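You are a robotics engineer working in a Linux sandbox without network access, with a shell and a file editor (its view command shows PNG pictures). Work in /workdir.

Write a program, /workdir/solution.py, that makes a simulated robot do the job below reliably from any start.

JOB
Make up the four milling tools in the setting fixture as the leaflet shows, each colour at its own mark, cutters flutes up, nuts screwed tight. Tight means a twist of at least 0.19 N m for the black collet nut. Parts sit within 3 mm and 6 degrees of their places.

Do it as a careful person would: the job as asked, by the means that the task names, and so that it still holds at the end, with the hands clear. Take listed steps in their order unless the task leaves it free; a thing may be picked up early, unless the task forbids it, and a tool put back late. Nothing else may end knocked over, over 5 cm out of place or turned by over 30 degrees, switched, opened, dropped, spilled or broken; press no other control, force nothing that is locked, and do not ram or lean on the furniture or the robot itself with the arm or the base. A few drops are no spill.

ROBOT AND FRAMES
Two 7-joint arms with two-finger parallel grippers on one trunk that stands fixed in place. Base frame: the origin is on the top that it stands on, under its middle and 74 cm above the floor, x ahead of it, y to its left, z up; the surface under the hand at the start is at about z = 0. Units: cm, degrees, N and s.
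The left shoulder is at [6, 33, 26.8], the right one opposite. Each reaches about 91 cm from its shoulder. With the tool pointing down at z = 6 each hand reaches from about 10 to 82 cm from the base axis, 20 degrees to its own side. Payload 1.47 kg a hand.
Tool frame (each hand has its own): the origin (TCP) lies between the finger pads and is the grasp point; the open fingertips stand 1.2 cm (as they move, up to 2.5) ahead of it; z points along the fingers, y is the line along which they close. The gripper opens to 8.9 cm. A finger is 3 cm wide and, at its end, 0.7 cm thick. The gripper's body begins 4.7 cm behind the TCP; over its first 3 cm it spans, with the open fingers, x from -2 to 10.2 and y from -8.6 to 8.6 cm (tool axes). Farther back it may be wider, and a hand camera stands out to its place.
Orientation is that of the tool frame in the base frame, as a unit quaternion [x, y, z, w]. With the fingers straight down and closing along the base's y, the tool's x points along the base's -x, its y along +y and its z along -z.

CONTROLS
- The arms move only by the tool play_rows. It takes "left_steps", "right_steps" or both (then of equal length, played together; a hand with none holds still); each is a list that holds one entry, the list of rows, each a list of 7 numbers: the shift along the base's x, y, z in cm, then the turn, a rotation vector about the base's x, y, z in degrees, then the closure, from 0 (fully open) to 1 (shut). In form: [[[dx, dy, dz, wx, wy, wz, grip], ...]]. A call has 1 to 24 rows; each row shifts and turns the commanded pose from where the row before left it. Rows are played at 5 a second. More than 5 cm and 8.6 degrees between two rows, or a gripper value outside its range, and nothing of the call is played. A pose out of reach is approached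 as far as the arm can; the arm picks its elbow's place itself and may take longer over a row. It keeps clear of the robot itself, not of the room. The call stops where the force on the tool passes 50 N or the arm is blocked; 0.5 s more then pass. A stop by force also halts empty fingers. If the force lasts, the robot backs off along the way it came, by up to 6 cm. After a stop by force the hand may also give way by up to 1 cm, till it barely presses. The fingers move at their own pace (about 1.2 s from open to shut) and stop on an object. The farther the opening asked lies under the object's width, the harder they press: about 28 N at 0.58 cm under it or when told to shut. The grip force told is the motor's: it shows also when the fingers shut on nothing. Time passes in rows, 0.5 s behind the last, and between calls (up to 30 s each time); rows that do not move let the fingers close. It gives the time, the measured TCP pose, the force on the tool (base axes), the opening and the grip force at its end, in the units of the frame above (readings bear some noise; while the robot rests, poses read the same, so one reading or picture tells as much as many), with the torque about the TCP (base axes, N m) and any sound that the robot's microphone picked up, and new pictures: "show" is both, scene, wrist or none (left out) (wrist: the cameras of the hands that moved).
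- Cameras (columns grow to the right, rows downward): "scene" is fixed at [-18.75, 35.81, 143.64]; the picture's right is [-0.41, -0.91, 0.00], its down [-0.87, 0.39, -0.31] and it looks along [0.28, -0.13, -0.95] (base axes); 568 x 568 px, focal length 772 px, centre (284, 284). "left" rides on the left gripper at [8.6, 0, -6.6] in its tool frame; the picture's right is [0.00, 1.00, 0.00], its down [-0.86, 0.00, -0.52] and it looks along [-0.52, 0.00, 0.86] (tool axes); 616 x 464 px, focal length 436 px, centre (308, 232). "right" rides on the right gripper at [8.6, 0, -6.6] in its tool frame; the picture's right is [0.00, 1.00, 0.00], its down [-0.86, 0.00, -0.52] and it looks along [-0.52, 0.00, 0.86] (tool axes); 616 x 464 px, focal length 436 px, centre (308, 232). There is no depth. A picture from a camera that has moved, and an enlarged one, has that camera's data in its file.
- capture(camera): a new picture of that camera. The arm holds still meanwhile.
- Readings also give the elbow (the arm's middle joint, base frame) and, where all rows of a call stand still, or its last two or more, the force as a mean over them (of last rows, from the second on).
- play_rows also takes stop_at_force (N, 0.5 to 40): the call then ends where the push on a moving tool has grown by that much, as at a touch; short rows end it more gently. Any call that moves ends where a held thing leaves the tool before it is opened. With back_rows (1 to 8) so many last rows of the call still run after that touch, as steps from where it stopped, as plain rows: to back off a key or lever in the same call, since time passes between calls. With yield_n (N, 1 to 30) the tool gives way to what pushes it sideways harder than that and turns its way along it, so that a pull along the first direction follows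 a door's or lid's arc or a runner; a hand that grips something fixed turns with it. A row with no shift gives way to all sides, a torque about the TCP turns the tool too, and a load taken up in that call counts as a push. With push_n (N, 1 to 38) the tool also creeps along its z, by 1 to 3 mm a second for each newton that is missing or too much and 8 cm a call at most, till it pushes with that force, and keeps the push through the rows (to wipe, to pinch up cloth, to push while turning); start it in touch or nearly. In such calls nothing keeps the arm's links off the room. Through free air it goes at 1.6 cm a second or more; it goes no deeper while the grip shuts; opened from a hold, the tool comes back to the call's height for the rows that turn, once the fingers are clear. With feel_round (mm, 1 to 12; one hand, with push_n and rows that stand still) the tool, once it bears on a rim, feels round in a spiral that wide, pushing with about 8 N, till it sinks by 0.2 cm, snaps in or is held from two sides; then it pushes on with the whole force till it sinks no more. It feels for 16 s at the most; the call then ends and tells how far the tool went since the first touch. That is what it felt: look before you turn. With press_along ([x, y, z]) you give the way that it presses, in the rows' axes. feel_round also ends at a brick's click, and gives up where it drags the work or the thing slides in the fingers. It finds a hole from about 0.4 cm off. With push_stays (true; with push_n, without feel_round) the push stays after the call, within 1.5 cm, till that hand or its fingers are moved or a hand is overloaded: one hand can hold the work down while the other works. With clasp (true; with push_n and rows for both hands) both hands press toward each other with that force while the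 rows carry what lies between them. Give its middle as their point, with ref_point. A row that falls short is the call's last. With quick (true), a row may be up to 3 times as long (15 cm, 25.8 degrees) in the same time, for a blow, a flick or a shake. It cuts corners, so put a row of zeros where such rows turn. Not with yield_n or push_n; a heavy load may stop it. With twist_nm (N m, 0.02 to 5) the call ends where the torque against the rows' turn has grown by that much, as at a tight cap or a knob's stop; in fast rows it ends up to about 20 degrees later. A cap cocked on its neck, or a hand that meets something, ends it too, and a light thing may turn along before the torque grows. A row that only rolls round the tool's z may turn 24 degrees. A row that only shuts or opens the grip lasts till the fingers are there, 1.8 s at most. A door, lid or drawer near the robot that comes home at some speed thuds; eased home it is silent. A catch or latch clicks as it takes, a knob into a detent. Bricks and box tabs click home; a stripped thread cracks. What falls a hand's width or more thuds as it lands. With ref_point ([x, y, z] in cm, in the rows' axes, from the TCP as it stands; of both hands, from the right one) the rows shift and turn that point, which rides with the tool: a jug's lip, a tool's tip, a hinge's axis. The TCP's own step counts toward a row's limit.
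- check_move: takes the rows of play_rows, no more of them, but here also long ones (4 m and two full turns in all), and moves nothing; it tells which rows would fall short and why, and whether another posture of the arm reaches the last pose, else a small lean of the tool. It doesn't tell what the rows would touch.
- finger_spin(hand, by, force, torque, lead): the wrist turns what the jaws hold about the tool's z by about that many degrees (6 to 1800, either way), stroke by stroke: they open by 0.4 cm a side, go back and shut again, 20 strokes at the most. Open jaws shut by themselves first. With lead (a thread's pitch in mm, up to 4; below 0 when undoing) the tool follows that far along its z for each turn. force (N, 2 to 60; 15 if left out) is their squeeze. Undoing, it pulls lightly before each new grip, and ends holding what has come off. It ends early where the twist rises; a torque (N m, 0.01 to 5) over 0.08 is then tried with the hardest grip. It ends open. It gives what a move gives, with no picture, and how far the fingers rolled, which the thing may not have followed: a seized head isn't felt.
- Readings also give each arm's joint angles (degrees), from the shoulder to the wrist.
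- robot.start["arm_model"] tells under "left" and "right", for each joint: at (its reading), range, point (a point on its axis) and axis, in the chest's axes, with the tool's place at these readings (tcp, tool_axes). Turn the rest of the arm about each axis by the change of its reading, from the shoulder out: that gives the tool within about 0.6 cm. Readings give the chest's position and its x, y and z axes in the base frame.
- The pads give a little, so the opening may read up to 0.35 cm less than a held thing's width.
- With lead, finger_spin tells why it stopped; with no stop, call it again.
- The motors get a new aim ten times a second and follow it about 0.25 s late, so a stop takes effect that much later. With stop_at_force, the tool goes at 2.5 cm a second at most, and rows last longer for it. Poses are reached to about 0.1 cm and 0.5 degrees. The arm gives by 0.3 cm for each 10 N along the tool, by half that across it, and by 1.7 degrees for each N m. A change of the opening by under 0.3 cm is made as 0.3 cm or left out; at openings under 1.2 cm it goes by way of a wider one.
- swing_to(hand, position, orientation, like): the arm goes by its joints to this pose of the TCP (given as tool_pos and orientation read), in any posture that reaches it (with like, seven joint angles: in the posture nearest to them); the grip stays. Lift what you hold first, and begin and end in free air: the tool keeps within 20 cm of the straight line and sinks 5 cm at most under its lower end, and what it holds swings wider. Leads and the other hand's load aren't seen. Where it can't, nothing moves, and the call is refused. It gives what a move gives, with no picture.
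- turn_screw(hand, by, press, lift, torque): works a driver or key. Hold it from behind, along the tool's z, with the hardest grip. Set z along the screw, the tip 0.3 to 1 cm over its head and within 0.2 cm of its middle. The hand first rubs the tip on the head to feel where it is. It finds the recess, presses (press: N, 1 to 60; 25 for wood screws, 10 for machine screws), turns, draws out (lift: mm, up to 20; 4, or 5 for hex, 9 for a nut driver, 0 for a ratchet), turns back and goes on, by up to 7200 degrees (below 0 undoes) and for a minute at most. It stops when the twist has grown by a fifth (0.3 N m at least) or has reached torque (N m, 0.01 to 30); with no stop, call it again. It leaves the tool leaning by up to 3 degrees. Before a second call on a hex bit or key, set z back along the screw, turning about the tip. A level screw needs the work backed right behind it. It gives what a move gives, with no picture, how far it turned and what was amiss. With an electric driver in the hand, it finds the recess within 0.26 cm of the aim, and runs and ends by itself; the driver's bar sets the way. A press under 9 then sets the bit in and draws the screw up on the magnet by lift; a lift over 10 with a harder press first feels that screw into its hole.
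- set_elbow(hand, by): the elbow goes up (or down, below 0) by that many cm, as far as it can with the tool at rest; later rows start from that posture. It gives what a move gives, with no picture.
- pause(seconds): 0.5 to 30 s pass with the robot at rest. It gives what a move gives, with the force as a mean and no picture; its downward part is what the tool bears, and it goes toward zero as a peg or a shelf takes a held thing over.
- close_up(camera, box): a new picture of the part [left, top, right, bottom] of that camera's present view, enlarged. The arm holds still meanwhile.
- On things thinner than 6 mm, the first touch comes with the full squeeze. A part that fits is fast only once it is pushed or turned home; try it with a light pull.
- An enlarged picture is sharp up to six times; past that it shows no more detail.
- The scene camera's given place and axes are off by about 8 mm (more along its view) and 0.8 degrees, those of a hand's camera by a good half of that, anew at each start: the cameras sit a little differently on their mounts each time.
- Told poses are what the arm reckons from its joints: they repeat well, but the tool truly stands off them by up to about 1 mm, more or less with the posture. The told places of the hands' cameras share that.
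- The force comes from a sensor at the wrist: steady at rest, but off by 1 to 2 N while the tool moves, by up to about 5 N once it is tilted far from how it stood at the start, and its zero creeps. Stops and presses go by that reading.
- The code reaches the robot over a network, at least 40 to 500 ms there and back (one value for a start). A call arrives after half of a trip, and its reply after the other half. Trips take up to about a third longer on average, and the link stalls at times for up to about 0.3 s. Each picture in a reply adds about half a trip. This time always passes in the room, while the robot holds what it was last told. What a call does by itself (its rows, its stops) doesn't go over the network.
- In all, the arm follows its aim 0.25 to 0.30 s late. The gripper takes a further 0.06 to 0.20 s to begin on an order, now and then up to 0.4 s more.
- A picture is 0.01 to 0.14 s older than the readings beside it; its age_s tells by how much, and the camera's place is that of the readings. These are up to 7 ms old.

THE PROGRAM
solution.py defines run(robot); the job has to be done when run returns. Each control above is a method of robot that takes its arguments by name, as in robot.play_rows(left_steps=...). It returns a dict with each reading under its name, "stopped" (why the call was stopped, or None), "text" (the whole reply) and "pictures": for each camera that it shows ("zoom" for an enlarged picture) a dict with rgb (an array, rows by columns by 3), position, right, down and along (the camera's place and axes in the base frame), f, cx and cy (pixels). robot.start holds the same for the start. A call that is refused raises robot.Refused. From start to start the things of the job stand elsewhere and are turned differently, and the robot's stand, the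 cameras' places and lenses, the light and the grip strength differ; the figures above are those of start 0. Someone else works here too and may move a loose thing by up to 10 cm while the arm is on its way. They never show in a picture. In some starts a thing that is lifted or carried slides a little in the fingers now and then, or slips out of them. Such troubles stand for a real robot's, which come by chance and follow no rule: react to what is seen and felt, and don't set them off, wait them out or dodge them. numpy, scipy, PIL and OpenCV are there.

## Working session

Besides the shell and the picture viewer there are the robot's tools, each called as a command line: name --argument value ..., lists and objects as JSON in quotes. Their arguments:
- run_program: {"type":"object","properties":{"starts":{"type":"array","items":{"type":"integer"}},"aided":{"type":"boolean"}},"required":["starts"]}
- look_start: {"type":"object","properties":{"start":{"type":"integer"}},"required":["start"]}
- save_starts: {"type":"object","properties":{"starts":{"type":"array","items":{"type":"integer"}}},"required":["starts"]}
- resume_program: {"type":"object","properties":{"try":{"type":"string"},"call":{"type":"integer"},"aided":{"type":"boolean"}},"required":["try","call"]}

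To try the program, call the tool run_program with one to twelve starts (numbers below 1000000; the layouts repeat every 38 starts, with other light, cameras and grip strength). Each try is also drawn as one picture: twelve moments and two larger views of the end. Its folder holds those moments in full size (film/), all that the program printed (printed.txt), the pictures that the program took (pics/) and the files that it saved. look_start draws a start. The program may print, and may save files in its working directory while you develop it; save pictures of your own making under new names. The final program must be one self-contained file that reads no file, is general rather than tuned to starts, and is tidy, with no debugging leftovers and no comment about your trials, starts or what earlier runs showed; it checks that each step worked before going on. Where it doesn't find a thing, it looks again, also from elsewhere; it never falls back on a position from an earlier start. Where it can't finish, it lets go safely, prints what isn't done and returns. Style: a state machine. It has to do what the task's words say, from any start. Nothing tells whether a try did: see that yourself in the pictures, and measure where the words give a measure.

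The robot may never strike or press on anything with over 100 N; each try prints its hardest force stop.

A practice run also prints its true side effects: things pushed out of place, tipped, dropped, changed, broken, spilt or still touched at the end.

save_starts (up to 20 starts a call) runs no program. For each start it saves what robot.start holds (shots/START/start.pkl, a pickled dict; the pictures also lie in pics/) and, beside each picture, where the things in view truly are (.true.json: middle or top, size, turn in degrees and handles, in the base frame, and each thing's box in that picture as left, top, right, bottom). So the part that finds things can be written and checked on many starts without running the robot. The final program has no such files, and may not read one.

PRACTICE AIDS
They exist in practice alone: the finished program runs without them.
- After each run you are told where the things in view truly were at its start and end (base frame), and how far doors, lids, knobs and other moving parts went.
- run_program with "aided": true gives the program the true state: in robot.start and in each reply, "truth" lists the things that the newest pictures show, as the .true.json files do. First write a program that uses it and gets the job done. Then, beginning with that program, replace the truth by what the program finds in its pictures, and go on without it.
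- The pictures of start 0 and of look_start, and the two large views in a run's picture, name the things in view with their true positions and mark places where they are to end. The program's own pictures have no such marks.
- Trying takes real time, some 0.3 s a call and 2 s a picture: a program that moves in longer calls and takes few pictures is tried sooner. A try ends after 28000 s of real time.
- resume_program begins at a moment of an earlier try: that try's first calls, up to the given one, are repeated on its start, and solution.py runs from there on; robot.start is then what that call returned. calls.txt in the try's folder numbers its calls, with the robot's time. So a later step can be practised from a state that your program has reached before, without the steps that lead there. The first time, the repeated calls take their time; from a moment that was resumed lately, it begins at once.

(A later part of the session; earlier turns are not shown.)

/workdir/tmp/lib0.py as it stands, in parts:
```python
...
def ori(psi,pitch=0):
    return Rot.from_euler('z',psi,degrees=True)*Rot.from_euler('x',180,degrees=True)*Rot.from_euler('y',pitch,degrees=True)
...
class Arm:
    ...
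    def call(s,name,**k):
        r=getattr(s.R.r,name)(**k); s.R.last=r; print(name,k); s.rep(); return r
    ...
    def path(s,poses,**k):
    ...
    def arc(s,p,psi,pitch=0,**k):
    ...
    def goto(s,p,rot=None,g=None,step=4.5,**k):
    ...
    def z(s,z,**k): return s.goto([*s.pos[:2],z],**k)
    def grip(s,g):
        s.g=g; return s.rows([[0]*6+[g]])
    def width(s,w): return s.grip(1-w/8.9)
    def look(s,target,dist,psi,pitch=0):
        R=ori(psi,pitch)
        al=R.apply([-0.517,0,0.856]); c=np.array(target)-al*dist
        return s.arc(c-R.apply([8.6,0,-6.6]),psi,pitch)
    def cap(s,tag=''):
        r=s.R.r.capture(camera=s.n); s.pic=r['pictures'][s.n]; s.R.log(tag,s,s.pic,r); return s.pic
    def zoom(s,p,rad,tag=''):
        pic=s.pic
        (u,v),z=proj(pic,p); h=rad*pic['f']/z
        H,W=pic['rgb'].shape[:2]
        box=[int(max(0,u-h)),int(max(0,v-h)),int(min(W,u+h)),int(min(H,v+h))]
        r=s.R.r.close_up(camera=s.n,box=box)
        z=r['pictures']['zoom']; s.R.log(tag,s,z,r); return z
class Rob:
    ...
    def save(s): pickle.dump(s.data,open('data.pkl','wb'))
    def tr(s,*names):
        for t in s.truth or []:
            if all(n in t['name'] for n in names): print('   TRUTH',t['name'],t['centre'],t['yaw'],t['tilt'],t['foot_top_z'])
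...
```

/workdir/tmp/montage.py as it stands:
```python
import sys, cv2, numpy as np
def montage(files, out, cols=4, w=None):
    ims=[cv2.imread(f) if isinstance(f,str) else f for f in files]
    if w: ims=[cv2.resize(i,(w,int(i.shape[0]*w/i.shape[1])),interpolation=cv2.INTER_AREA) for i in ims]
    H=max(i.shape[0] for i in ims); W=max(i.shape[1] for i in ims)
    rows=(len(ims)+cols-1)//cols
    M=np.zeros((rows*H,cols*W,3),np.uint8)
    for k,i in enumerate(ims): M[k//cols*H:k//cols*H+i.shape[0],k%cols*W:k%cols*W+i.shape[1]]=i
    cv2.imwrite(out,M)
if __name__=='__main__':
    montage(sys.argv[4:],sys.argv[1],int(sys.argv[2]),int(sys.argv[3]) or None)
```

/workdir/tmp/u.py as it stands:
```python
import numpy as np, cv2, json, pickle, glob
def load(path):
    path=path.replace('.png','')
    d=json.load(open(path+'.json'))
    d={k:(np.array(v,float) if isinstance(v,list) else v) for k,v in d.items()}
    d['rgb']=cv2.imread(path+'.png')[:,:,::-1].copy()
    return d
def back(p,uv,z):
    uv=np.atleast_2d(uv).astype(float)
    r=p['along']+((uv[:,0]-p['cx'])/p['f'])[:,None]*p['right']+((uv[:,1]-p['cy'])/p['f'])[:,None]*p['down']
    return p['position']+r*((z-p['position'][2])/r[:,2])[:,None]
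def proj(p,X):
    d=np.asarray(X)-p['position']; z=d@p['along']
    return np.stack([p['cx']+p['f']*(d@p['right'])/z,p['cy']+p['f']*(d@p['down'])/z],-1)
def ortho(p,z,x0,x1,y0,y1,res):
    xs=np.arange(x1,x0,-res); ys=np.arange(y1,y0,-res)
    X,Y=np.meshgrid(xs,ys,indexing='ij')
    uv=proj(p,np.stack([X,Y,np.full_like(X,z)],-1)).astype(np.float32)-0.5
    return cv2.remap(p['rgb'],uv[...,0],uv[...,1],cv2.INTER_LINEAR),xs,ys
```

run_program --starts '[0]'

```text
start 0: the program ran to its end; ended at 74 s after 49 calls; force stops 0; side effects: none; picture: runs/005_start0/film.png
truly, at the start (base frame, cm): red tool holder middle [30.1, 55.5, 6.8], turned -43.0 degrees; red collet middle [33.1, -22.3, 2.3], turned -92.0 degrees; red milling cutter middle [44.6, -30.8, 4.8], turned -76.0 degrees; yellow tool holder middle [21.7, 52.2, 6.8], turned -108.0 degrees; yellow collet middle [32.8, -33.1, 2.3], turned -92.0 degrees; yellow milling cutter middle [42.0, -20.3, 4.8], turned -76.0 degrees; green tool holder middle [33.4, 47.1, 6.8], turned 2.0 degrees; green collet middle [33.3, -16.9, 2.3], turned -92.0 degrees; green milling cutter middle [43.3, -25.5, 4.8], turned -76.0 degrees; blue tool holder middle [25.0, 43.8, 6.8], turned -58.0 degrees; blue collet middle [32.9, -27.7, 2.3], turned -92.0 degrees; blue milling cutter middle [40.7, -15.1, 4.8], turned -76.0 degrees; black collet nut middle [17.3, -1.0, 1.3], turned 100.0 degrees; black collet nut middle [14.1, -10.2, 1.3], turned 103.0 degrees; black collet nut middle [22.0, -14.3, 1.3], turned 121.0 degrees; black collet nut middle [17.0, -28.8, 1.3], turned 58.0 degrees
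truly, at the end (base frame, cm): red collet middle [33.1, -22.3, 2.3], turned -92.0 degrees; red milling cutter middle [44.6, -30.8, 4.8], turned -76.0 degrees; yellow tool holder middle [21.7, 52.2, 6.8], turned -108.0 degrees; yellow collet middle [32.8, -33.1, 2.3], turned -92.0 degrees; yellow milling cutter middle [42.0, -20.3, 4.8], turned -76.0 degrees; green tool holder middle [33.4, 47.1, 6.8], turned 2.0 degrees; green collet middle [33.3, -16.9, 2.3], turned -92.0 degrees; green milling cutter middle [43.3, -25.5, 4.8], turned -76.0 degrees; blue collet middle [32.9, -27.7, 2.3], turned -92.0 degrees; blue milling cutter middle [40.7, -15.1, 4.8], turned -76.0 degrees; black collet nut middle [17.3, -1.0, 1.3], turned 100.0 degrees; black collet nut middle [14.1, -10.2, 1.3], turned 103.0 degrees; black collet nut middle [22.0, -14.3, 1.3], turned 121.0 degrees; black collet nut middle [17.0, -28.8, 1.3], turned 58.0 degrees; collet block middle [33.0, -25.0, 0.9], turned -92.0 degrees; cutter block middle [42.6, -22.9, 1.4], turned -76.0 degrees
0.03, -0.1]}
  r t 64.4 [31.58, 6.04, 19.36] F [0.0, -0.1, -0.1] T [0.02, 0.0, -0.01] w 2.48 0.0 j [63, 1, -6, 121, 0, 57, 56]  {'left_mean force': [0.17, -0.15, -0.05], 'right_mean force': [-0.06, -0.03, -0.09]}
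  r t 65.9 [31.59, 6.04, 19.35] F [0.0, 0.0, 0.0] T [0.0, 0.0, -0.01] w 1.0 0.1 j [63, 1, -6, 121, 0, 57, 56]  {'left_mean force': [0.18, -0.13, -0.09], 'right_mean force': [-0.05, -0.04, -0.11]}
  r t 67.0 [31.59, 6.04, 19.35] F [0.0, -0.1, -0.1] T [0.01, 0.0, 0.0] w 0.0 22.7 j [63, 1, -6, 121, 0, 57, 56]  {'left_mean force': [0.19, -0.12, -0.13], 'right_mean force': [-0.03, -0.04, -0.1]}
  r t 69.1 [31.58, 6.05, 19.34] F [-0.1, -0.1, -0.1] T [0.02, -0.01, 0.0] w 8.88 0.1 j [63, 1, -6, 121, 0, 57, 56]  {'left_mean force': [0.21, -0.14, -0.16], 'right_mean force': [-0.03, -0.02, -0.09]}
  r t 70.3 [31.59, 6.0, 30.06] F [0.5, -0.2, -0.3] T [0.04, 0.07, 0.0] w 8.88 0.0 j [61, -2, -5, 107, 0, 74, 56]  
  r t 73.2 [29.91, -32.96, 19.99] F [0.2, -0.1, -0.1] T [0.03, 0.02, 0.0] w 8.88 0.0 j [35, -55, -29, 158, -25, 74, 24]  
20 {'stopped': None, 'text': 'every row is in reach', 'every row is in reach': '', 'pictures': {}}
17 {'stopped': None, 'text': 'right hand would fall short: row 3 (row 3: joint 4 at its end (1 is at the shoulder); short by 1.2 cm and 0.0 degrees; another posture of the arm reaches the last pose)', 'right hand would fall short': 'row 3 (row 3: joint 4 at its end (1 is at the shoulder); short by 1.2 cm and 0.0 degrees; another posture of the arm reaches the last pose)', 'pictures': {}}
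14 {'stopped': None, 'text': 'right hand would fall short: row 3 (row 3: joint 2, 4 at its end (1 is at the shoulder); short by 7.2 cm and 0.0 degrees; another posture of the arm reaches the last pose)', 'right hand would fall short': 'row 3 (row 3: joint 2, 4 at its end (1 is at the shoulder); short by 7.2 cm and 0.0 degrees; another posture of the arm reaches the last pose)', 'pictures': {}}
11.5 {'stopped': None, 'text': "right hand would fall short: row 1, 2, 3 (row 1: the arm would meet the robot's body; short by 1.9 cm and 0.0 degrees; no clear posture reaches the last pose from here; it does with the tool turned by [-15.0, 0.0, 0.0] degrees about the base axes)", 'right hand would fall short': "row 1, 2, 3 (row 1: the arm would meet the robot's body; short by 1.9 cm and 0.0 degrees; no clear posture reaches the last pose from here; it does with the tool turned by [-15.0, 0.0, 0.0] degrees about the base axes)", 'pictures': {}}
71.76187705993652
```

```bash
cd /workdir; d=$(ls -d runs/* | tail -1); ls $d; cut -c1-220 $d/printed.txt | head -50
```

```text
calls.txt
data.pkl
film
film.png
pics
printed.txt
solution.py
  r t 5.4 [31.64, -49.01, 33.94] F [0.0, 0.1, 0.0] T [0.0, 0.02, 0.0] w 8.88 0.1 j [-8, -36, -16, 129, -9, 86, 0]  
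  r t 6.2 [29.97, -49.94, 33.9] F [-0.3, 0.0, -0.1] T [0.02, -0.03, 0.0] w 8.88 0.1 j [-11, -38, -16, 130, -10, 86, 6]  
  l t 11.2 [32.26, 14.95, 33.18] F [0.1, -0.2, 0.2] T [0.03, 0.0, 0.01] w 8.88 0.1 j [8, -46, 22, 139, 9, 71, 24]  
7.343163251876831
8.086499214172363
  l t 14.1 [28.74, 22.15, 36.47] F [-0.1, 0.0, 0.0] T [0.0, 0.0, -0.01] w 8.88 0.1 j [-21, -50, 31, 127, 14, 98, 91]  
10.140709400177002
10.691559314727783
  l t 19.2 [28.88, 7.86, 36.47] F [0.0, 0.1, -0.2] T [-0.02, -0.01, 0.0] w 8.88 0.1 j [36, -32, 4, 126, 10, 79, -51]  
14.573686122894287
15.500602960586548
  l t 22.1 [30.18, 15.05, 31.42] F [0.2, 0.2, -0.5] T [-0.03, 0.06, 0.03] w 8.88 0.1 j [54, -18, -23, 118, 6, 98, -146]  
17.892991542816162
18.440511465072632
  l t 25.2 [28.73, 21.23, 19.38] F [-0.2, -0.1, -0.3] T [0.01, -0.03, 0.01] w 8.88 0.1 j [25, -43, 1, 158, 1, 64, -63]  
20.968380212783813
21.74849820137024
  l t 28.1 [31.62, 5.99, 19.36] F [-0.1, -0.2, 0.0] T [0.02, -0.04, 0.0] w 8.88 0.1 j [11, -19, 33, 139, 12, 57, 36]  
24.20950746536255
24.89828634262085
{'stopped': None, 'text': 'taken', 'taken': ''}
  l t 29.9 [31.6, 6.02, 30.09] F [-0.1, -0.2, -0.1] T [0.02, -0.02, 0.0] w 8.88 0.1 j [11, -24, 29, 125, 11, 76, 35]  
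  l t 33.1 [29.93, 49.98, 34.04] F [0.2, -0.1, -0.1] T [0.02, 0.02, 0.01] w 8.88 0.1 j [-15, -37, -13, 130, -8, 86, 4]  
  r t 37.8 [32.05, 14.99, 33.17] F [0.0, -0.3, -0.1] T [0.05, -0.01, 0.01] w 8.88 0.0 j [31, 10, 39, 92, -21, 75, 74]  
  r t 40.7 [28.86, 22.06, 36.44] F [0.0, 0.2, -0.1] T [-0.02, 0.0, -0.01] w 8.88 0.0 j [29, 23, 50, 74, -15, 79, -13]  
  r t 45.8 [28.8, 7.95, 36.5] F [0.0, -0.1, 0.0] T [0.01, 0.0, 0.0] w 8.88 0.0 j [37, 7, 28, 85, -7, 97, 156]  
  r t 51.5 [29.82, 12.92, 32.78] F [0.1, -0.1, 0.0] T [0.01, 0.01, 0.0] w 8.88 0.1 j [41, -3, 14, 109, 19, 61, -57]  
  r t 54.0 [30.19, 14.98, 31.5] F [0.1, 0.1, -0.5] T [-0.01, 0.06, 0.01] w 8.88 0.0 j [40, 25, 18, 71, 13, 97, -121]  
  r t 57.1 [28.82, 26.72, 19.46] F [-0.3, 0.0, -0.3] T [0.02, -0.05, -0.01] w 8.88 0.1 j [65, 35, 5, 72, -3, 71, -18]  
  r t 60.0 [31.54, 6.01, 19.33] F [-0.1, -0.2, -0.2] T [0.02, -0.01, 0.0] w 8.88 0.1 j [63, 1, -6, 121, 0, 57, 56]  
  r t 61.8 [31.58, 6.04, 19.36] F [0.2, 0.0, -0.2] T [0.01, 0.03, -0.01] w 6.0 0.1 j [63, 1, -6, 121, 0, 57, 56]  {'left_mean force': [0.17, -0.08, -0.05], 'right_mean force': [-0.05, -0.05, -0.1]}
  r t 63.1 [31.58, 6.04, 19.36] F [0.0, 0.0, -0.2] T [0.01, 0.0, -0.01] w 4.2 0.1 j [63, 1, -6, 121, 0, 57, 56]  {'left_mean force': [0.17, -0.11, -0.04], 'right_mean force': [-0.05, -0.03, -0.1]}
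  r t 64.4 [31.58, 6.04, 19.36] F [0.0, -0.1, -0.1] T [0.02, 0.0, -0.01] w 2.48 0.0 j [63, 1, -6, 121, 0, 57, 56]  {'left_mean force': [0.17, -0.15, -0.05], 'right_mean force': [-0.06, -0.03, -0.09]}
  r t 65.9 [31.59, 6.04, 19.35] F [0.0, 0.0, 0.0] T [0.0, 0.0, -0.01] w 1.0 0.1 j [63, 1, -6, 121, 0, 57, 56]  {'left_mean force': [0.18, -0.13, -0.09], 'right_mean force': [-0.05, -0.04, -0.11]}
  r t 67.0 [31.59, 6.04, 19.35] F [0.0, -0.1, -0.1] T [0.01, 0.0, 0.0] w 0.0 22.7 j [63, 1, -6, 121, 0, 57, 56]  {'left_mean force': [0.19, -0.12, -0.13], 'right_mean force': [-0.03, -0.04, -0.1]}
  r t 69.1 [31.58, 6.05, 19.34] F [-0.1, -0.1, -0.1] T [0.02, -0.01, 0.0] w 8.88 0.1 j [63, 1, -6, 121, 0, 57, 56]  {'left_mean force': [0.21, -0.14, -0.16], 'right_mean force': [-0.03, -0.02, -0.09]}
  r t 70.3 [31.59, 6.0, 30.06] F [0.5, -0.2, -0.3] T [0.04, 0.07, 0.0] w 8.88 0.0 j [61, -2, -5, 107, 0, 74, 56]  
  r t 73.2 [29.91, -32.96, 19.99] F [0.2, -0.1, -0.1] T [0.03, 0.02, 0.0] w 8.88 0.0 j [35, -55, -29, 158, -25, 74, 24]  
20 {'stopped': None, 'text': 'every row is in reach', 'every row is in reach': '', 'pictures': {}}
17 {'stopped': None, 'text': 'right hand would fall short: row 3 (row 3: joint 4 at its end (1 is at the shoulder); short by 1.2 cm and 0.0 degrees; another posture of the arm reaches the last pose)', 'right hand would f
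14 {'stopped': None, 'text': 'right hand would fall short: row 3 (row 3: joint 2, 4 at its end (1 is at the shoulder); short by 7.2 cm and 0.0 degrees; another posture of the arm reaches the last pose)', 'right hand woul
11.5 {'stopped': None, 'text': "right hand would fall short: row 1, 2, 3 (row 1: the arm would meet the robot's body; short by 1.9 cm and 0.0 degrees; no clear posture reaches the last pose from here; it does with the to
71.76187705993652
```

```bash
cd /workdir/tmp; python3 - <<'E'
from u import *
from montage import montage
from scipy.spatial.transform import Rotation as Rot
D=pickle.load(open('../runs/005_start0/data.pkl','rb'))
for d in D:
    R=Rot.from_quat(d['quat'])
    C=np.stack([d['right'],d['down'],d['along']],1)
    print(d['tag'],d['arm'],R.inv().apply(d['position']-d['tcp']).round(3),(R.inv()*Rot.from_matrix(C)).as_euler('zyx',degrees=True).round(2),d['f'],d['cx'],d['cy'],d['along'])
montage([D[i]['rgb'][...,::-1] for i in (0,1,3,4,6,13,15,17,18)],'m.jpg',3)
E
```

```text
fix left [ 8.623 -0.035 -6.655] [ 89.92 -31.14  -0.  ] 435.7 308.0 232.0 [-2.750e-01  7.000e-04 -9.614e-01]
fix left [ 8.664 -0.04  -6.621] [ 8.999e+01 -3.110e+01  4.000e-02] 435.7 308.0 232.0 [-5.000e-04 -3.643e-01 -9.312e-01]
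fix left [ 8.658  0.03  -6.627] [ 8.997e+01 -3.128e+01 -3.000e-02] 435.7 308.0 232.0 [ 9.000e-04  3.552e-01 -9.348e-01]
fix left [ 8.68   0.    -6.618] [ 89.95 -31.14  -0.11] 435.7 308.0 232.0 [ 0.11    0.0017 -0.9939]
fix left [ 8.672  0.014 -6.667] [ 89.79 -31.16  -0.13] 435.7 308.0 232.0 [-0.0046  0.521  -0.8536]
fix left [ 8.623  0.021 -6.653] [ 9.01e+01 -3.12e+01  1.00e-02] 435.7 308.0 232.0 [-5.163e-01 -2.000e-04 -8.564e-01]
fixz left [ 8.623  0.041 -6.663] [ 9.026e+01 -3.119e+01  5.000e-02] 1604.5 -16.1 228.3 [-5.161e-01  4.000e-04 -8.565e-01]
fix right [ 8.573  0.075 -6.573] [ 8.997e+01 -3.120e+01  6.000e-02] 435.7 308.0 232.0 [-2.801e-01  1.000e-04 -9.599e-01]
fix right [ 8.545 -0.089 -6.559] [ 8.998e+01 -3.102e+01 -6.000e-02] 435.7 308.0 232.0 [-0.0011 -0.3604 -0.9327]
fix right [ 8.702  0.095 -6.532] [ 8.997e+01 -3.120e+01 -8.000e-02] 435.7 308.0 232.0 [ 0.0019  0.3647 -0.9312]
fix right [ 8.709 -0.078 -6.536] [ 89.98 -31.08  -0.11] 435.7 308.0 232.0 [ 0.1027  0.0036 -0.9947]
fix right [ 8.56  -0.118 -6.471] [ 9.000e+01 -3.114e+01  5.000e-02] 435.7 308.0 232.0 [ 0.0027 -0.5171 -0.856 ]
fix right [ 8.567  0.07  -6.577] [ 9.000e+01 -3.112e+01  5.000e-02] 435.7 308.0 232.0 [-5.185e-01  8.000e-04 -8.550e-01]
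fixz right [ 8.597  0.08  -6.597] [ 90.04 -31.11   0.12] 1579.5 -12.8 235.6 [-0.5184  0.0018 -0.8551]
fing right [ 8.557  0.087 -6.567] [ 9.000e+01 -3.111e+01 -2.000e-02] 435.7 308.0 232.0 [-0.5184  0.0015 -0.8551]
fing right [ 8.547  0.087 -6.567] [ 9.000e+01 -3.111e+01 -2.000e-02] 435.7 308.0 232.0 [-0.5184  0.0015 -0.8551]
fing right [ 8.547  0.077 -6.567] [ 9.000e+01 -3.111e+01 -2.000e-02] 435.7 308.0 232.0 [-0.5184  0.0015 -0.8551]
fing right [ 8.547  0.077 -6.567] [ 9.000e+01 -3.111e+01 -2.000e-02] 435.7 308.0 232.0 [-0.5184  0.0015 -0.8551]
fing right [ 8.547  0.087 -6.567] [ 9.001e+01 -3.111e+01 -1.000e-02] 435.7 308.0 232.0 [-0.5184  0.0015 -0.8551]
```

View /workdir/tmp/m.jpg

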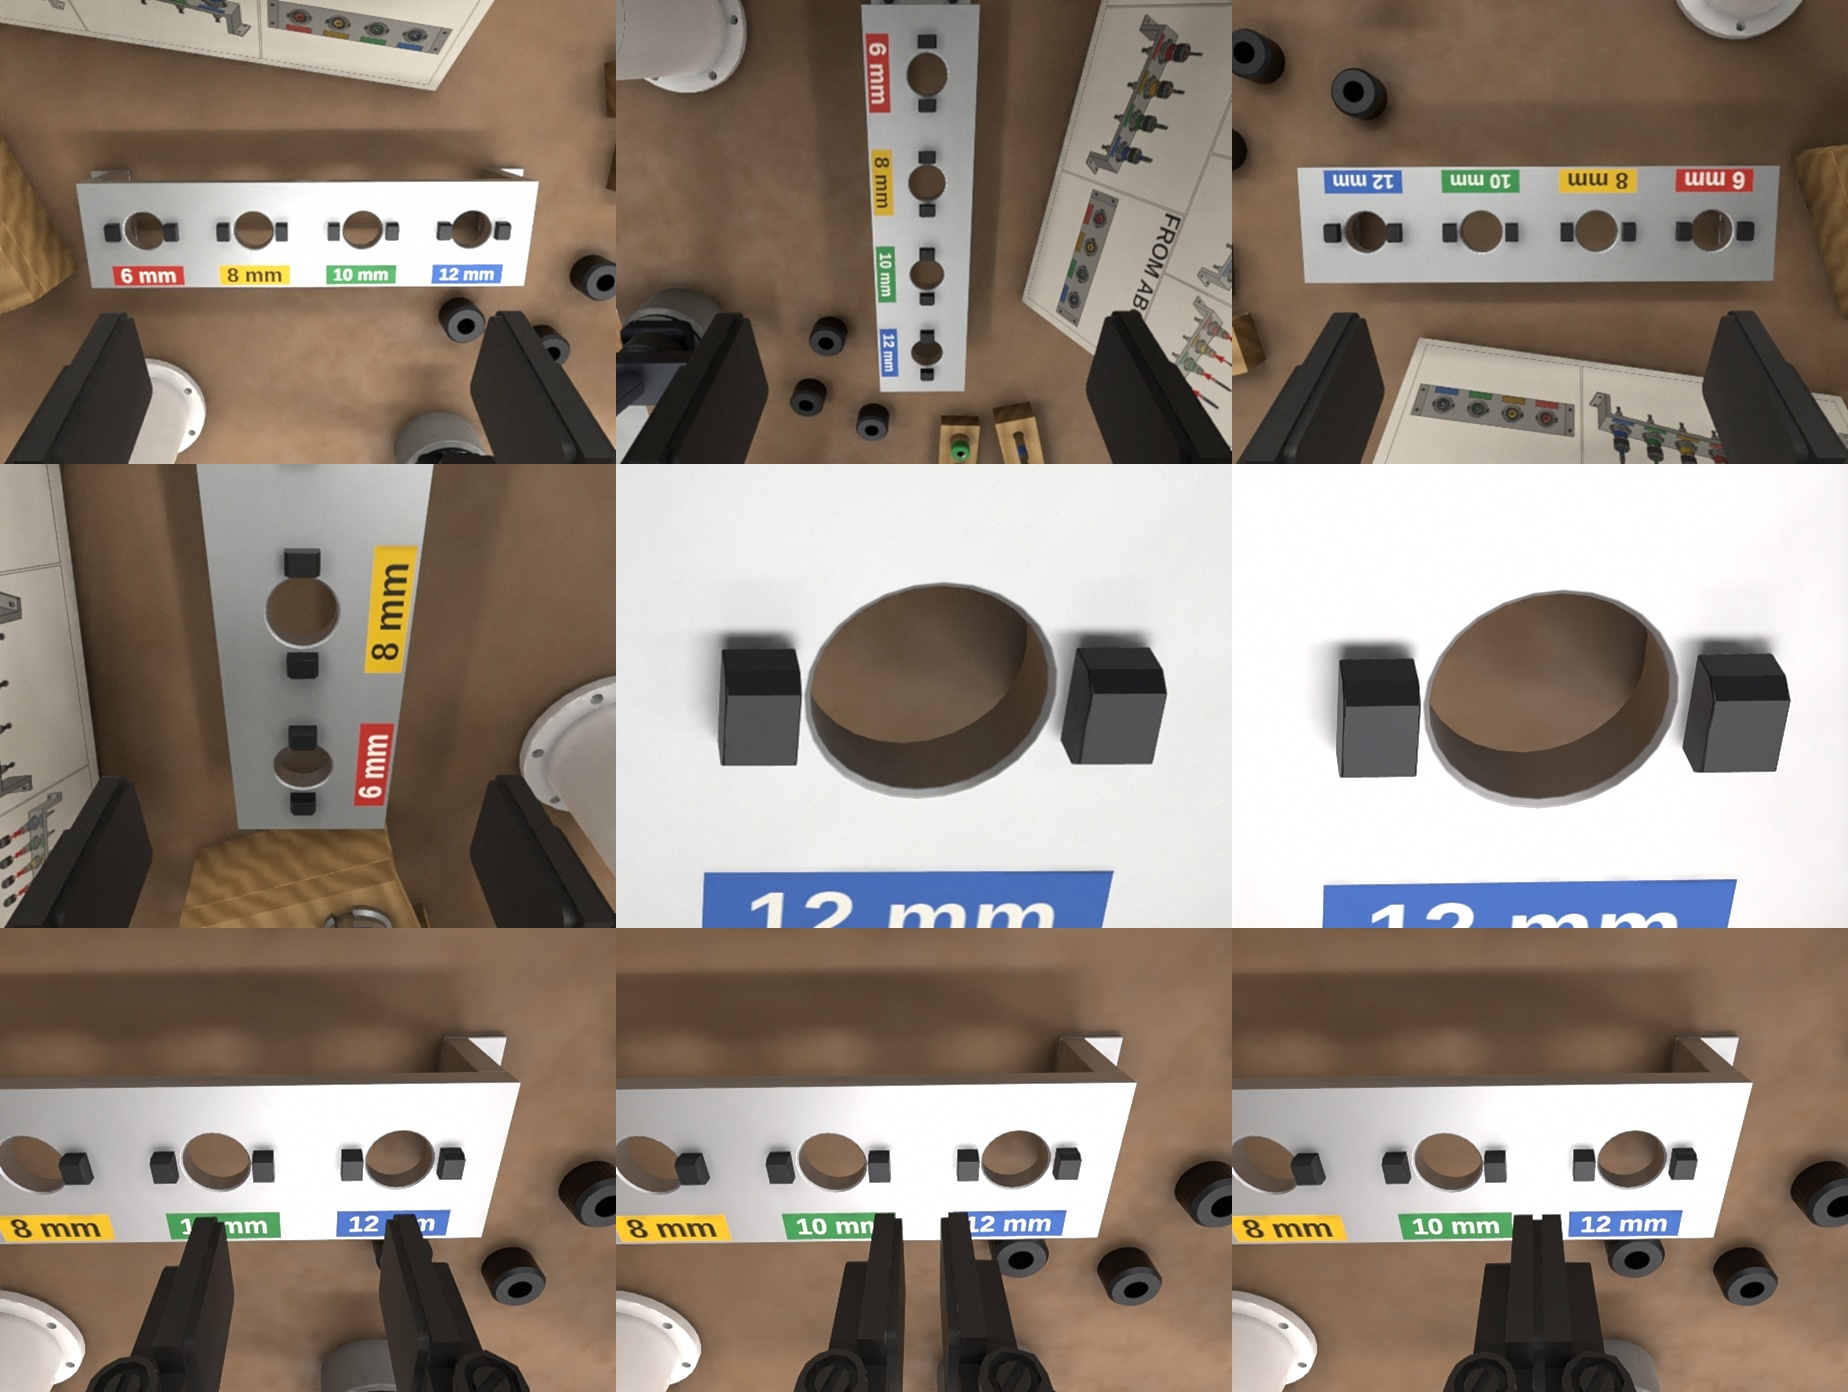

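```bash
cd /workdir/tmp; cat > v0.py <<'E'
from u import *
from scipy.spatial.transform import Rotation as Rot
from scipy.optimize import least_squares
from scipy import ndimage
class V:
    def __init__(s,d,mode='cam'):
        s.d=d; s.rgb=d['rgb']; s.f=d['f']; s.c=np.array([d['cx'],d['cy']])
        s.R0=Rot.from_matrix(np.stack([d['right'],d['down'],d['along']],1)).as_matrix(); s.p0=np.array(d['position'])
        if mode=='tcp':
            T=s.R0@Rot.from_euler('zyx',[90,-31.15,0],degrees=True).as_matrix().T
            s.p0=d['tcp']+T@[8.63,0,-6.63]
        s.img=cv2.GaussianBlur(s.rgb.astype(np.float32),(0,0),0.8); s.set(np.zeros(6))
    def set(s,m): s.R=s.R0@Rot.from_rotvec(m[3:],degrees=True).as_matrix(); s.p=s.p0+s.R0@m[:3]
    def proj(s,X):
        q=(np.asarray(X)-s.p)@s.R; return s.c+s.f*q[...,:2]/q[...,2:]
    def ray(s,uv):
        uv=np.atleast_2d(uv); return np.c_[(uv-s.c)/s.f,np.ones(len(uv))]@s.R.T
    def back(s,uv,z):
        r=s.ray(uv); return s.p+r*((z-s.p[2])/r[:,2:])
    def sample(s,uv):
        uv=(uv-0.5).astype(np.float32); return cv2.remap(s.img,uv[...,0],uv[...,1],cv2.INTER_CUBIC,borderMode=cv2.BORDER_REPLICATE)
    def edges(s,X,N,w,thr=6):
        a=s.proj(X); T=np.cross([0,0,1],N); t=s.proj(X+0.01*T)-a; t/=np.linalg.norm(t,axis=1)[:,None]; n=t[:,::-1]*[1,-1]
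        o=np.arange(-w-1,w+1.01,0.5); P=s.sample(a[:,None]+o[None,:,None]*n[:,None])
        g=np.linalg.norm(P[:,2:]-P[:,:-2],axis=2); k=g[:,1:-1].argmax(1)+1; i=np.arange(len(k))
        l,m,r=g[i,k-1],g[i,k],g[i,k+1]; off=o[1:-1][k]+0.25*(l-r)/np.minimum(l-2*m+r,-1e-6)
        ok=(m>thr)&(m>=l)&(m>=r)&(a>w+2).all(1)&(a<np.array(s.rgb.shape[1::-1])-w-2).all(1)
        return a+off[:,None]*n,n,ok
E
cat > ba0.py <<'E'
from v0 import *
import sys
from montage import montage
D=[d for d in pickle.load(open('../runs/005_start0/data.pkl','rb')) if d['tag'].startswith('fix')]
def rect(x0,x1,y0,y1,nx,ny):
    X=[];N=[]
    for x,s in((x0,-1),(x1,1)):
        for y in np.linspace(y0,y1,ny+2)[1:-1]: X.append([x,y,0]);N.append([s,0,0])
    for y,s in((y0,-1),(y1,1)):
        for x in np.linspace(x0,x1,nx+2)[1:-1]: X.append([x,y,0]);N.append([0,s,0])
    return np.array(X),np.array(N,float)
def model(g):
    sp,x0,x1,hl,l0,l1,lw,r,lz=g
    P=[rect(x0,x1,-hl,hl,15,50)]
    a=np.radians(np.r_[-50:51:8,130:231:8]); c=np.c_[np.cos(a),np.sin(a),0*a]
    for k in range(4):
        y=(k-1.5)*sp; X,N=rect(l0,l1,y-lw,y+lw,4,8); P.append((X+[0,0,lz],N)); P.append((c*r+[0,y,0],c))
    return np.vstack([p[0] for p in P]),np.vstack([p[1] for p in P]),np.concatenate([np.full(len(p[0]),0 if i==0 else 2-i%2) for i,p in enumerate(P)])
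for mode in('tcp','cam'):
    Vs=[V(d,mode) for d in D]
    x=np.r_[np.zeros(12),28.8,15,7.2,0, 9,-4.9,4.1,18.6,-4.7,-3.05,3.2,1.6,0]
    def world(x):
        X,N,K=model(x[16:]); R=Rot.from_euler('z',x[15],degrees=True)
        for v in Vs: v.set(x[:6] if v.d['arm']=='left' else x[6:12])
        return R.apply(X)+x[12:15],R.apply(N),K
    for w in (14,10,8,5,3,2,1.5,1.5,1.5):
        X,N,K=world(x); E=[v.edges(X,N,w*(1 if v.f<500 else 2.5)) for v in Vs]
        if w>4: E=[(a,n,ok&(K!=1)) for a,n,ok in E]
        def res(x):
            X,N,K=world(x); return np.concatenate([((v.proj(X)-a)*n).sum(1)[ok]*(1 if v.f<500 else .4) for v,(a,n,ok) in zip(Vs,E)]+[x[:12]*0.3,[x[-1]*10]])
        x=least_squares(res,x,loss='cauchy',f_scale=w/6).x
    r=res(x); print(mode,np.median(abs(r)),r.std(),len(r)); print(x[:6].round(3),x[6:12].round(3),x[12:16].round(3),x[16:].round(3))
    X,N,K=world(x)
    for v,(a,n,ok) in zip(Vs,E):
        f=lambda d:((v.proj(X+d)-a)*n).sum(1)[ok]
        s=least_squares(f,np.zeros(3),loss='cauchy',f_scale=.3); print('  ',v.d['arm'],s.x.round(3),np.median(abs(s.fun)).round(2))
np.save('cal0.npy',x)
E
python3 ba0.py
```

```text
tcp 0.1842013484433854 0.4542949752584179 3478
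[-0.076  0.15  -0.472 -0.12   0.103  0.176] [-0.015  0.092  0.101  0.044  0.321  0.802] [29.001 14.953  7.777  0.054] [ 8.98  -5.008  4.009 18.45  -4.762 -3.013  2.97   1.639  0.091]
   left [0.011 0.027 0.066] 0.16
   left [-0.     0.094  0.042] 0.12
   left [0.004 0.034 0.058] 0.13
   left [-0.008  0.058  0.069] 0.14
   left [-0.001  0.053 -0.016] 0.15
   left [0.008 0.025 0.017] 0.35
   left [0.088 0.05  0.088] 0.3
   right [ 0.01  -0.012  0.01 ] 0.19
   right [ 0.002 -0.02  -0.004] 0.09
   right [-0.004 -0.055 -0.019] 0.13
   right [ 0.003 -0.052 -0.006] 0.13
   right [0.001 0.007 0.023] 0.16
   right [-0.031 -0.015 -0.037] 0.28
   right [0.027 0.007 0.048] 0.34
cam 0.2704182028898805 0.5395601679526446 2622
[-0.088  0.174 -0.638 -0.115  0.117  0.285] [ 0.168  0.074 -0.194 -0.058  0.061  0.855] [28.952 14.946  7.801 -0.068] [ 9.03800000e+00 -5.04700000e+00  4.02500000e+00  1.85190000e+01
 -1.78943373e+08 -3.04400000e+00 -2.86730000e+01  1.64300000e+00
  4.90000000e-02]
   left [0.02  0.031 0.034] 0.14
   left [ 0.009  0.071 -0.035] 0.12
   left [ 0.026  0.039 -0.019] 0.16
   left [ 0.021  0.033 -0.001] 0.16
   left [ 0.002 -0.033  0.025] 0.14
   left [ 0.005 -0.003  0.007] 0.15
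   left [0.128 0.062 0.153] 0.19
   right [-0.004 -0.116  0.006] 0.13
   right [-0.021 -0.079 -0.004] 0.15
   right [-0.056 -0.102 -0.096] 0.14
   right [-0.029 -0.076  0.022] 0.21
   right [-0.002  0.003  0.005] 0.14
   right [-0.001 -0.18   0.008] 0.2
   right [ 0.063 -0.013  0.069] 0.97/workdir/tmp/v0.py:23: RuntimeWarning: invalid value encountered in divide
  a=s.proj(X); T=np.cross([0,0,1],N); t=s.proj(X+0.01*T)-a; t/=np.linalg.norm(t,axis=1)[:,None]; n=t[:,::-1]*[1,-1]
```

```bash
cd /workdir/tmp; python3 - <<'E'
src=open('ba0.py').read().split("for mode in")[0]
exec(src)
np.set_printoptions(suppress=True,linewidth=150)
for mode in('tcp','cam'):
  for arm,m0 in (('left',[-0.076,0.15,-0.472,-0.12,0.103,0.176]),('right',[-0.015,0.092,0.101,0.044,0.321,0.802])):
    Vs=[V(d,mode) for d in D if d['arm']==arm]
    x=np.r_[m0,29,14.95,7.8,0,-4.76,-3.01,2.98,1.64,0.05]
    def world(x):
        X,N,K=model(np.r_[9,-5,4,18.5,x[10:]]); R=Rot.from_euler('z',x[9],degrees=True)
        for v in Vs: v.set(x[:6])
        return R.apply(X)+x[6:9],R.apply(N),K
    for w in (3,2,1.5,1.5,1.5):
        X,N,K=world(x); E=[v.edges(X,N,w*(1 if v.f<500 else 2.5)) for v in Vs]
        def res(x):
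            X,N,K=world(x); return np.concatenate([((v.proj(X)-a)*n).sum(1)[ok]*(1 if v.f<500 else .04) for v,(a,n,ok) in zip(Vs,E)]+[x[:6]*0.3])
        x=least_squares(res,x,loss='cauchy',f_scale=w/6).x
    r=res(x); print(mode,np.median(abs(r)),r.std(),len(r)); print(x[:6].round(3),x[6:10].round(3),x[10:].round(3))
    X,N,K=world(x)
    for v,(a,n,ok) in zip(Vs,E):
        f=lambda d:((v.proj(X+d)-a)*n).sum(1)[ok]
        s=least_squares(f,np.zeros(3),loss='cauchy',f_scale=.3); print('  ',s.x.round(3),np.median(abs(s.fun)).round(2),(V(v.d,'cam').p0-V(v.d,'tcp').p0).round(3))
E
```

```text
tcp 0.17246296335733136 0.37715706303060426 1742
[-0.061  0.142 -0.507 -0.141  0.084  0.161] [28.997 15.014  7.826  0.059] [-4.997 -3.019  2.973  1.638  0.038]
   [ 0.004 -0.02   0.019] 0.17 [-0.012  0.03   0.021]
   [-0.003  0.012 -0.012] 0.14 [-0.044  0.042 -0.01 ]
   [ 0.006 -0.007  0.033] 0.16 [-0.035 -0.011  0.018]
   [ 0.    -0.001  0.003] 0.15 [-0.053  0.016  0.009]
   [-0.001  0.025 -0.016] 0.14 [-0.043 -0.041  0.038]
   [-0.009 -0.004 -0.017] 0.19 [-0.012 -0.013  0.03 ]
   [-0.044 -0.034 -0.083] 0.18 [-0.011 -0.018  0.038]
tcp 0.14890097747138709 0.35582317778044414 1810
[0.11  0.092 0.078 0.052 0.144 1.07 ] [29.    14.916  7.75  -0.257] [-4.996 -3.018  2.984  1.65   0.044]
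   [ 0.002  0.017 -0.003] 0.13 [-0.048 -0.071 -0.064]
   [ 0.004 -0.002  0.012] 0.11 [-0.081 -0.054 -0.101]
   [-0.006 -0.007 -0.001] 0.12 [-0.107 -0.079 -0.077]
   [ 0.002 -0.008 -0.016] 0.16 [-0.124 -0.063 -0.058]
   [0.013 0.013 0.075] 0.14 [-0.122 -0.068 -0.162]
   [-0.018 -0.005 -0.025] 0.23 [-0.06  -0.064 -0.057]
   [-0.028 -0.031 -0.115] 0.46 [-0.029 -0.064 -0.039]
cam 0.17506408289766753 0.3826908777287772 1724
[-0.115  0.122 -0.457 -0.199  0.162  0.234] [28.964 15.024  7.811  0.007] [-4.764 -3.02   2.971  1.637  0.04 ]
   [ 0.001 -0.008  0.006] 0.17 [-0.012  0.03   0.021]
   [-0.007  0.006 -0.044] 0.15 [-0.044  0.042 -0.01 ]
   [0.006 0.007 0.039] 0.16 [-0.035 -0.011  0.018]
   [ 0.001  0.009 -0.023] 0.15 [-0.053  0.016  0.009]
   [ 0.001 -0.01   0.012] 0.19 [-0.043 -0.041  0.038]
   [-0.005 -0.013 -0.009] 0.19 [-0.012 -0.013  0.03 ]
   [-0.059 -0.057 -0.09 ] 0.14 [-0.011 -0.018  0.038]
cam 0.16567956664357572 0.3671601881905732 1779
[0.157 0.123 0.043 0.032 0.058 1.024] [28.909 14.845  7.723 -0.232] [-4.775 -3.016  2.981  1.652  0.054]
   [0.016 0.034 0.003] 0.16 [-0.048 -0.071 -0.064]
   [ 0.003 -0.015 -0.015] 0.13 [-0.081 -0.054 -0.101]
   [-0.01   0.012 -0.002] 0.13 [-0.107 -0.079 -0.077]
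   [ 0.005 -0.016 -0.01 ] 0.17 [-0.124 -0.063 -0.058]
   [-0.004  0.006 -0.   ] 0.17 [-0.122 -0.068 -0.162]
   [-0.006 -0.006 -0.004] 0.16 [-0.06  -0.064 -0.057]
   [0.074 0.052 0.086] 0.92 [-0.029 -0.064 -0.039]
```

```bash
cd /workdir; cat tmp/lib0.py > solution.py; cat >> solution.py <<'E'
def main(R,L,Rr,robot):
    H=np.array([29,10.5])
    L.arc([33.4,47.1,20],2); L.cap('pre'); L.zoom([33.4,47.1,11],4,'prez')
    L.width(5.5); L.goto([33.4,47.1,12.2],ori(2),step=3); L.goto([33.4,47.1,12.2],ori(2))
    L.grip(1); L.cap('held0')
    L.z(23,step=3); L.call('pause',seconds=0.5)
    L.arc([*H,23],-90); L.goto([*H,21.5],ori(-90)); L.cap('held'); R.tr('green','holder')
    Rr.arc([25,-20,30],-90); Rr.look([*H,15],30,-110,-45); Rr.cap('side'); Rr.zoom([*H,15.5],7.5,'sidez')
    L.z(15,stop_at_force=4); L.z(11.5,step=.3,stop_at_force=6)
    Rr.zoom([*H,10.5],5,'sidez'); R.tr('green','holder')
    L.width(5.5); L.z(20); L.cap('post'); L.zoom([*H,12],3,'postz'); R.tr('green','holder')
    L.z(30); L.look([*H,15],30,110,-45); L.cap('side')
    Rr.z(30)
    A=Rr; H=H+[0,-0.08]
    A.arc([33.3,-16.9,20],-90); A.width(4.2); A.z(11); A.cap('pre'); A.goto([33.3,-16.9,5.5],ori(-90),step=2,stop_at_force=5); A.grip(1); A.cap('held0')
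    A.z(20,step=3); A.arc([*H,20],0); A.goto([*H,18.5],ori(0)); A.cap('held'); L.zoom([*H,14],4,'sidez'); R.tr('green','collet')
    A.z(14,step=.3,stop_at_force=6); L.zoom([*H,13],4,'sidez'); R.tr('green','collet')
    A.width(4.2); A.z(20); A.cap('post'); R.tr('green','collet')
    A.arc([43.3,-25.5,20],-76); A.width(3); A.z(14); A.cap('pre'); A.goto([43.3,-25.5,8.8],ori(-76),step=2,stop_at_force=5); A.grip(1); A.cap('held0')
    A.z(24,step=3); A.arc([*H,24],0); A.goto([*H,22.5],ori(0)); A.cap('held'); L.zoom([*H,17],5,'sidez'); R.tr('green','cutter')
    A.z(16.6,step=.3,stop_at_force=6); L.zoom([*H,15],4,'sidez'); R.tr('green','cutter')
    A.width(3); A.z(24); A.cap('post'); R.tr('green')
    A.arc([22,-14.3,22],-60); A.width(6.5); A.z(10); A.cap('pre'); A.goto([22,-14.3,3.0],ori(-60),step=2,stop_at_force=5); A.grip(1); A.cap('held0')
    A.z(25,step=3); A.arc([*H,25],60); A.goto([*H,23],ori(60)); A.cap('held'); L.zoom([*H,17],6,'sidez'); R.tr('nut')
    A.z(13,step=.3,stop_at_force=6); L.zoom([*H,15],5,'sidez'); R.tr('nut')
E
cat > tmp/last.sh <<'E'
d=$(ls -d /workdir/runs/* | tail -1); echo $d; sed -e "s/ {'left_mean.*//" -e 's/ j \[[^]]*\]//' $d/printed.txt | cut -c1-${1:-200}
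E
cat > tmp/show.py <<'E'
import sys,glob,pickle
sys.path.insert(0,'/workdir/tmp')
from montage import montage
d=sorted(glob.glob('/workdir/runs/*'))[-1] if sys.argv[1]=='-' else glob.glob('/workdir/runs/'+sys.argv[1]+'*')[0]
D=pickle.load(open(d+'/data.pkl','rb'))
montage([x['rgb'][...,::-1] for x in D if x['tag'] in sys.argv[3:]],'/workdir/tmp/m.jpg',int(sys.argv[2]))
E
```

```text
(no output)
```

run_program --starts '[0]' --aided true

```text
start 0: the program ran to its end; ended at 101 s after 80 calls; force stops 1, the hardest at 67 N; side effects: tool nut2 is still touched; picture: runs/006_start0/film.png
truly, at the start (base frame, cm): red tool holder middle [30.1, 55.5, 6.8], turned -43.0 degrees; red collet middle [33.1, -22.3, 2.3], turned -92.0 degrees; red milling cutter middle [44.6, -30.8, 4.8], turned -76.0 degrees; yellow tool holder middle [21.7, 52.2, 6.8], turned -108.0 degrees; yellow collet middle [32.8, -33.1, 2.3], turned -92.0 degrees; yellow milling cutter middle [42.0, -20.3, 4.8], turned -76.0 degrees; green tool holder middle [33.4, 47.1, 6.8], turned 2.0 degrees; green collet middle [33.3, -16.9, 2.3], turned -92.0 degrees; green milling cutter middle [43.3, -25.5, 4.8], turned -76.0 degrees; blue tool holder middle [25.0, 43.8, 6.8], turned -58.0 degrees; blue collet middle [32.9, -27.7, 2.3], turned -92.0 degrees; blue milling cutter middle [40.7, -15.1, 4.8], turned -76.0 degrees; black collet nut middle [17.3, -1.0, 1.3], turned 100.0 degrees; black collet nut middle [14.1, -10.2, 1.3], turned 103.0 degrees; black collet nut middle [22.0, -14.3, 1.3], turned 121.0 degrees; black collet nut middle [17.0, -28.8, 1.3], turned 58.0 degrees
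truly, at the end (base frame, cm): red tool holder middle [30.1, 55.5, 6.8], turned -43.0 degrees; red collet middle [33.1, -22.3, 2.3], turned -92.0 degrees; red milling cutter middle [44.6, -30.8, 4.8], turned -76.0 degrees; yellow tool holder middle [21.7, 52.2, 6.8], turned -108.0 degrees; yellow collet middle [32.8, -33.1, 2.3], turned -92.0 degrees; green tool holder middle [29.0, 10.5, 6.8], turned -91.0 degrees; green collet middle [31.7, 4.9, 9.5], turned -21.0 degrees; green milling cutter middle [34.3, 4.7, 4.0], turned -14.0 degrees; blue tool holder middle [25.0, 43.8, 6.8], turned -58.0 degrees; blue collet middle [32.9, -27.7, 2.3], turned -92.0 degrees; black collet nut middle [17.3, -1.0, 1.3], turned 100.0 degrees; black collet nut middle [14.1, -10.2, 1.3], turned 103.0 degrees; black collet nut middle [28.4, 4.0, 22.5], turned -149.0 degrees; black collet nut middle [17.0, -28.8, 1.3], turned 58.0 degrees; leaflet middle [52.8, 22.6, 13.3], turned -99.0 degrees; collet block middle [33.0, -25.0, 0.9], turned -92.0 degrees
-0.3] T [0.0, 0.04, 0.0] w 6.48 0.0 j [28, -17, 27, 173, 20, 23, 96]  {'hardest press of base, trunk or arm so far': '77 N', 'stops so far': '2, the hardest at 67 N'}
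  r t 93.3 [22.04, -14.32, 2.99] F [0.1, -0.3, 0.0] T [0.03, 0.03, 0.0] w 4.2 27.3 j [28, -17, 27, 173, 20, 23, 96]  {'left_mean force': [0.09, -0.37, -0.1], 'right_mean force': [0.0, -0.25, 0.5], 'hardest press of base, trunk or arm so far': '77 N', 'stops so far': '2, the hardest at 67 N'}
  r t 95.6 [22.03, -14.38, 24.94] F [0.1, 0.0, -1.0] T [-0.01, 0.02, -0.01] w 4.2 27.1 j [28, -49, 16, 151, 12, 77, 96]  {'hardest press of base, trunk or arm so far': '77 N', 'stops so far': '2, the hardest at 67 N'}
  r t 98.6 [28.42, 3.8, 24.87] F [0.4, -7.2, -1.2] T [0.63, 0.02, -0.65] w 4.2 27.0 j [44, -9, 13, 123, 3, 64, 26]  {'right hand out of reach, approached as far as the arm can': 'row 12 (row 12: the arm would meet the other arm; short by 1.2 cm and 6.0 degrees)', 'hardest press of base, trunk or arm so far': '77 N', 'stops so far': '2, the hardest at 67 N'}
  r t 99.3 [28.43, 3.81, 24.88] F [0.4, -7.1, -1.1] T [0.63, 0.03, -0.65] w 4.2 27.3 j [44, -9, 13, 123, 3, 64, 26]  {'right hand out of reach, approached as far as the arm can': 'row 1 (row 1: the arm would meet the other arm; short by 1.7 cm and 8.0 degrees)', 'hardest press of base, trunk or arm so far': '77 N', 'stops so far': '2, the hardest at 67 N'}
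   TRUTH black collet nut [17.3, -1.0, 1.3] 100.0 0 [0.0, 2.6]
   TRUTH black collet nut [14.1, -10.2, 1.3] 103.0 0 [0.0, 2.6]
   TRUTH black collet nut [28.5, 3.9, 23.2] -149.0 1 [21.8, 24.6]
   TRUTH black collet nut [17.0, -28.8, 1.3] 58.0 0 [0.0, 2.6]
  r t 101.2 [28.4, 3.94, 24.15] F [0.0, -1.8, -1.6] T [0.14, -0.02, -0.04] w 4.2 27.5 j [44, -9, 13, 124, 3, 62, 26] stopped in row 5 (right hand): the force on the tool changed by as much as was asked (hand on the other arm); the commanded pose now lies on the row's line, as far along as the tool got {'hardest press of base, trunk or arm so far': '77 N', 'stops so far': '2, the hardest at 67 N', 'stopped in row 5 (right hand)': "the force on the tool changed by as much as was asked (hand on the other arm); the commanded pose now lies on the row's line, as far along as the tool got"}
   TRUTH black collet nut [17.3, -1.0, 1.3] 100.0 0 [0.0, 2.6]
   TRUTH black collet nut [14.1, -10.2, 1.3] 103.0 0 [0.0, 2.6]
   TRUTH black collet nut [28.4, 4.1, 22.5] -149.0 2 [21.1, 23.9]
   TRUTH black collet nut [17.0, -28.8, 1.3] 58.0 0 [0.0, 2.6]
```

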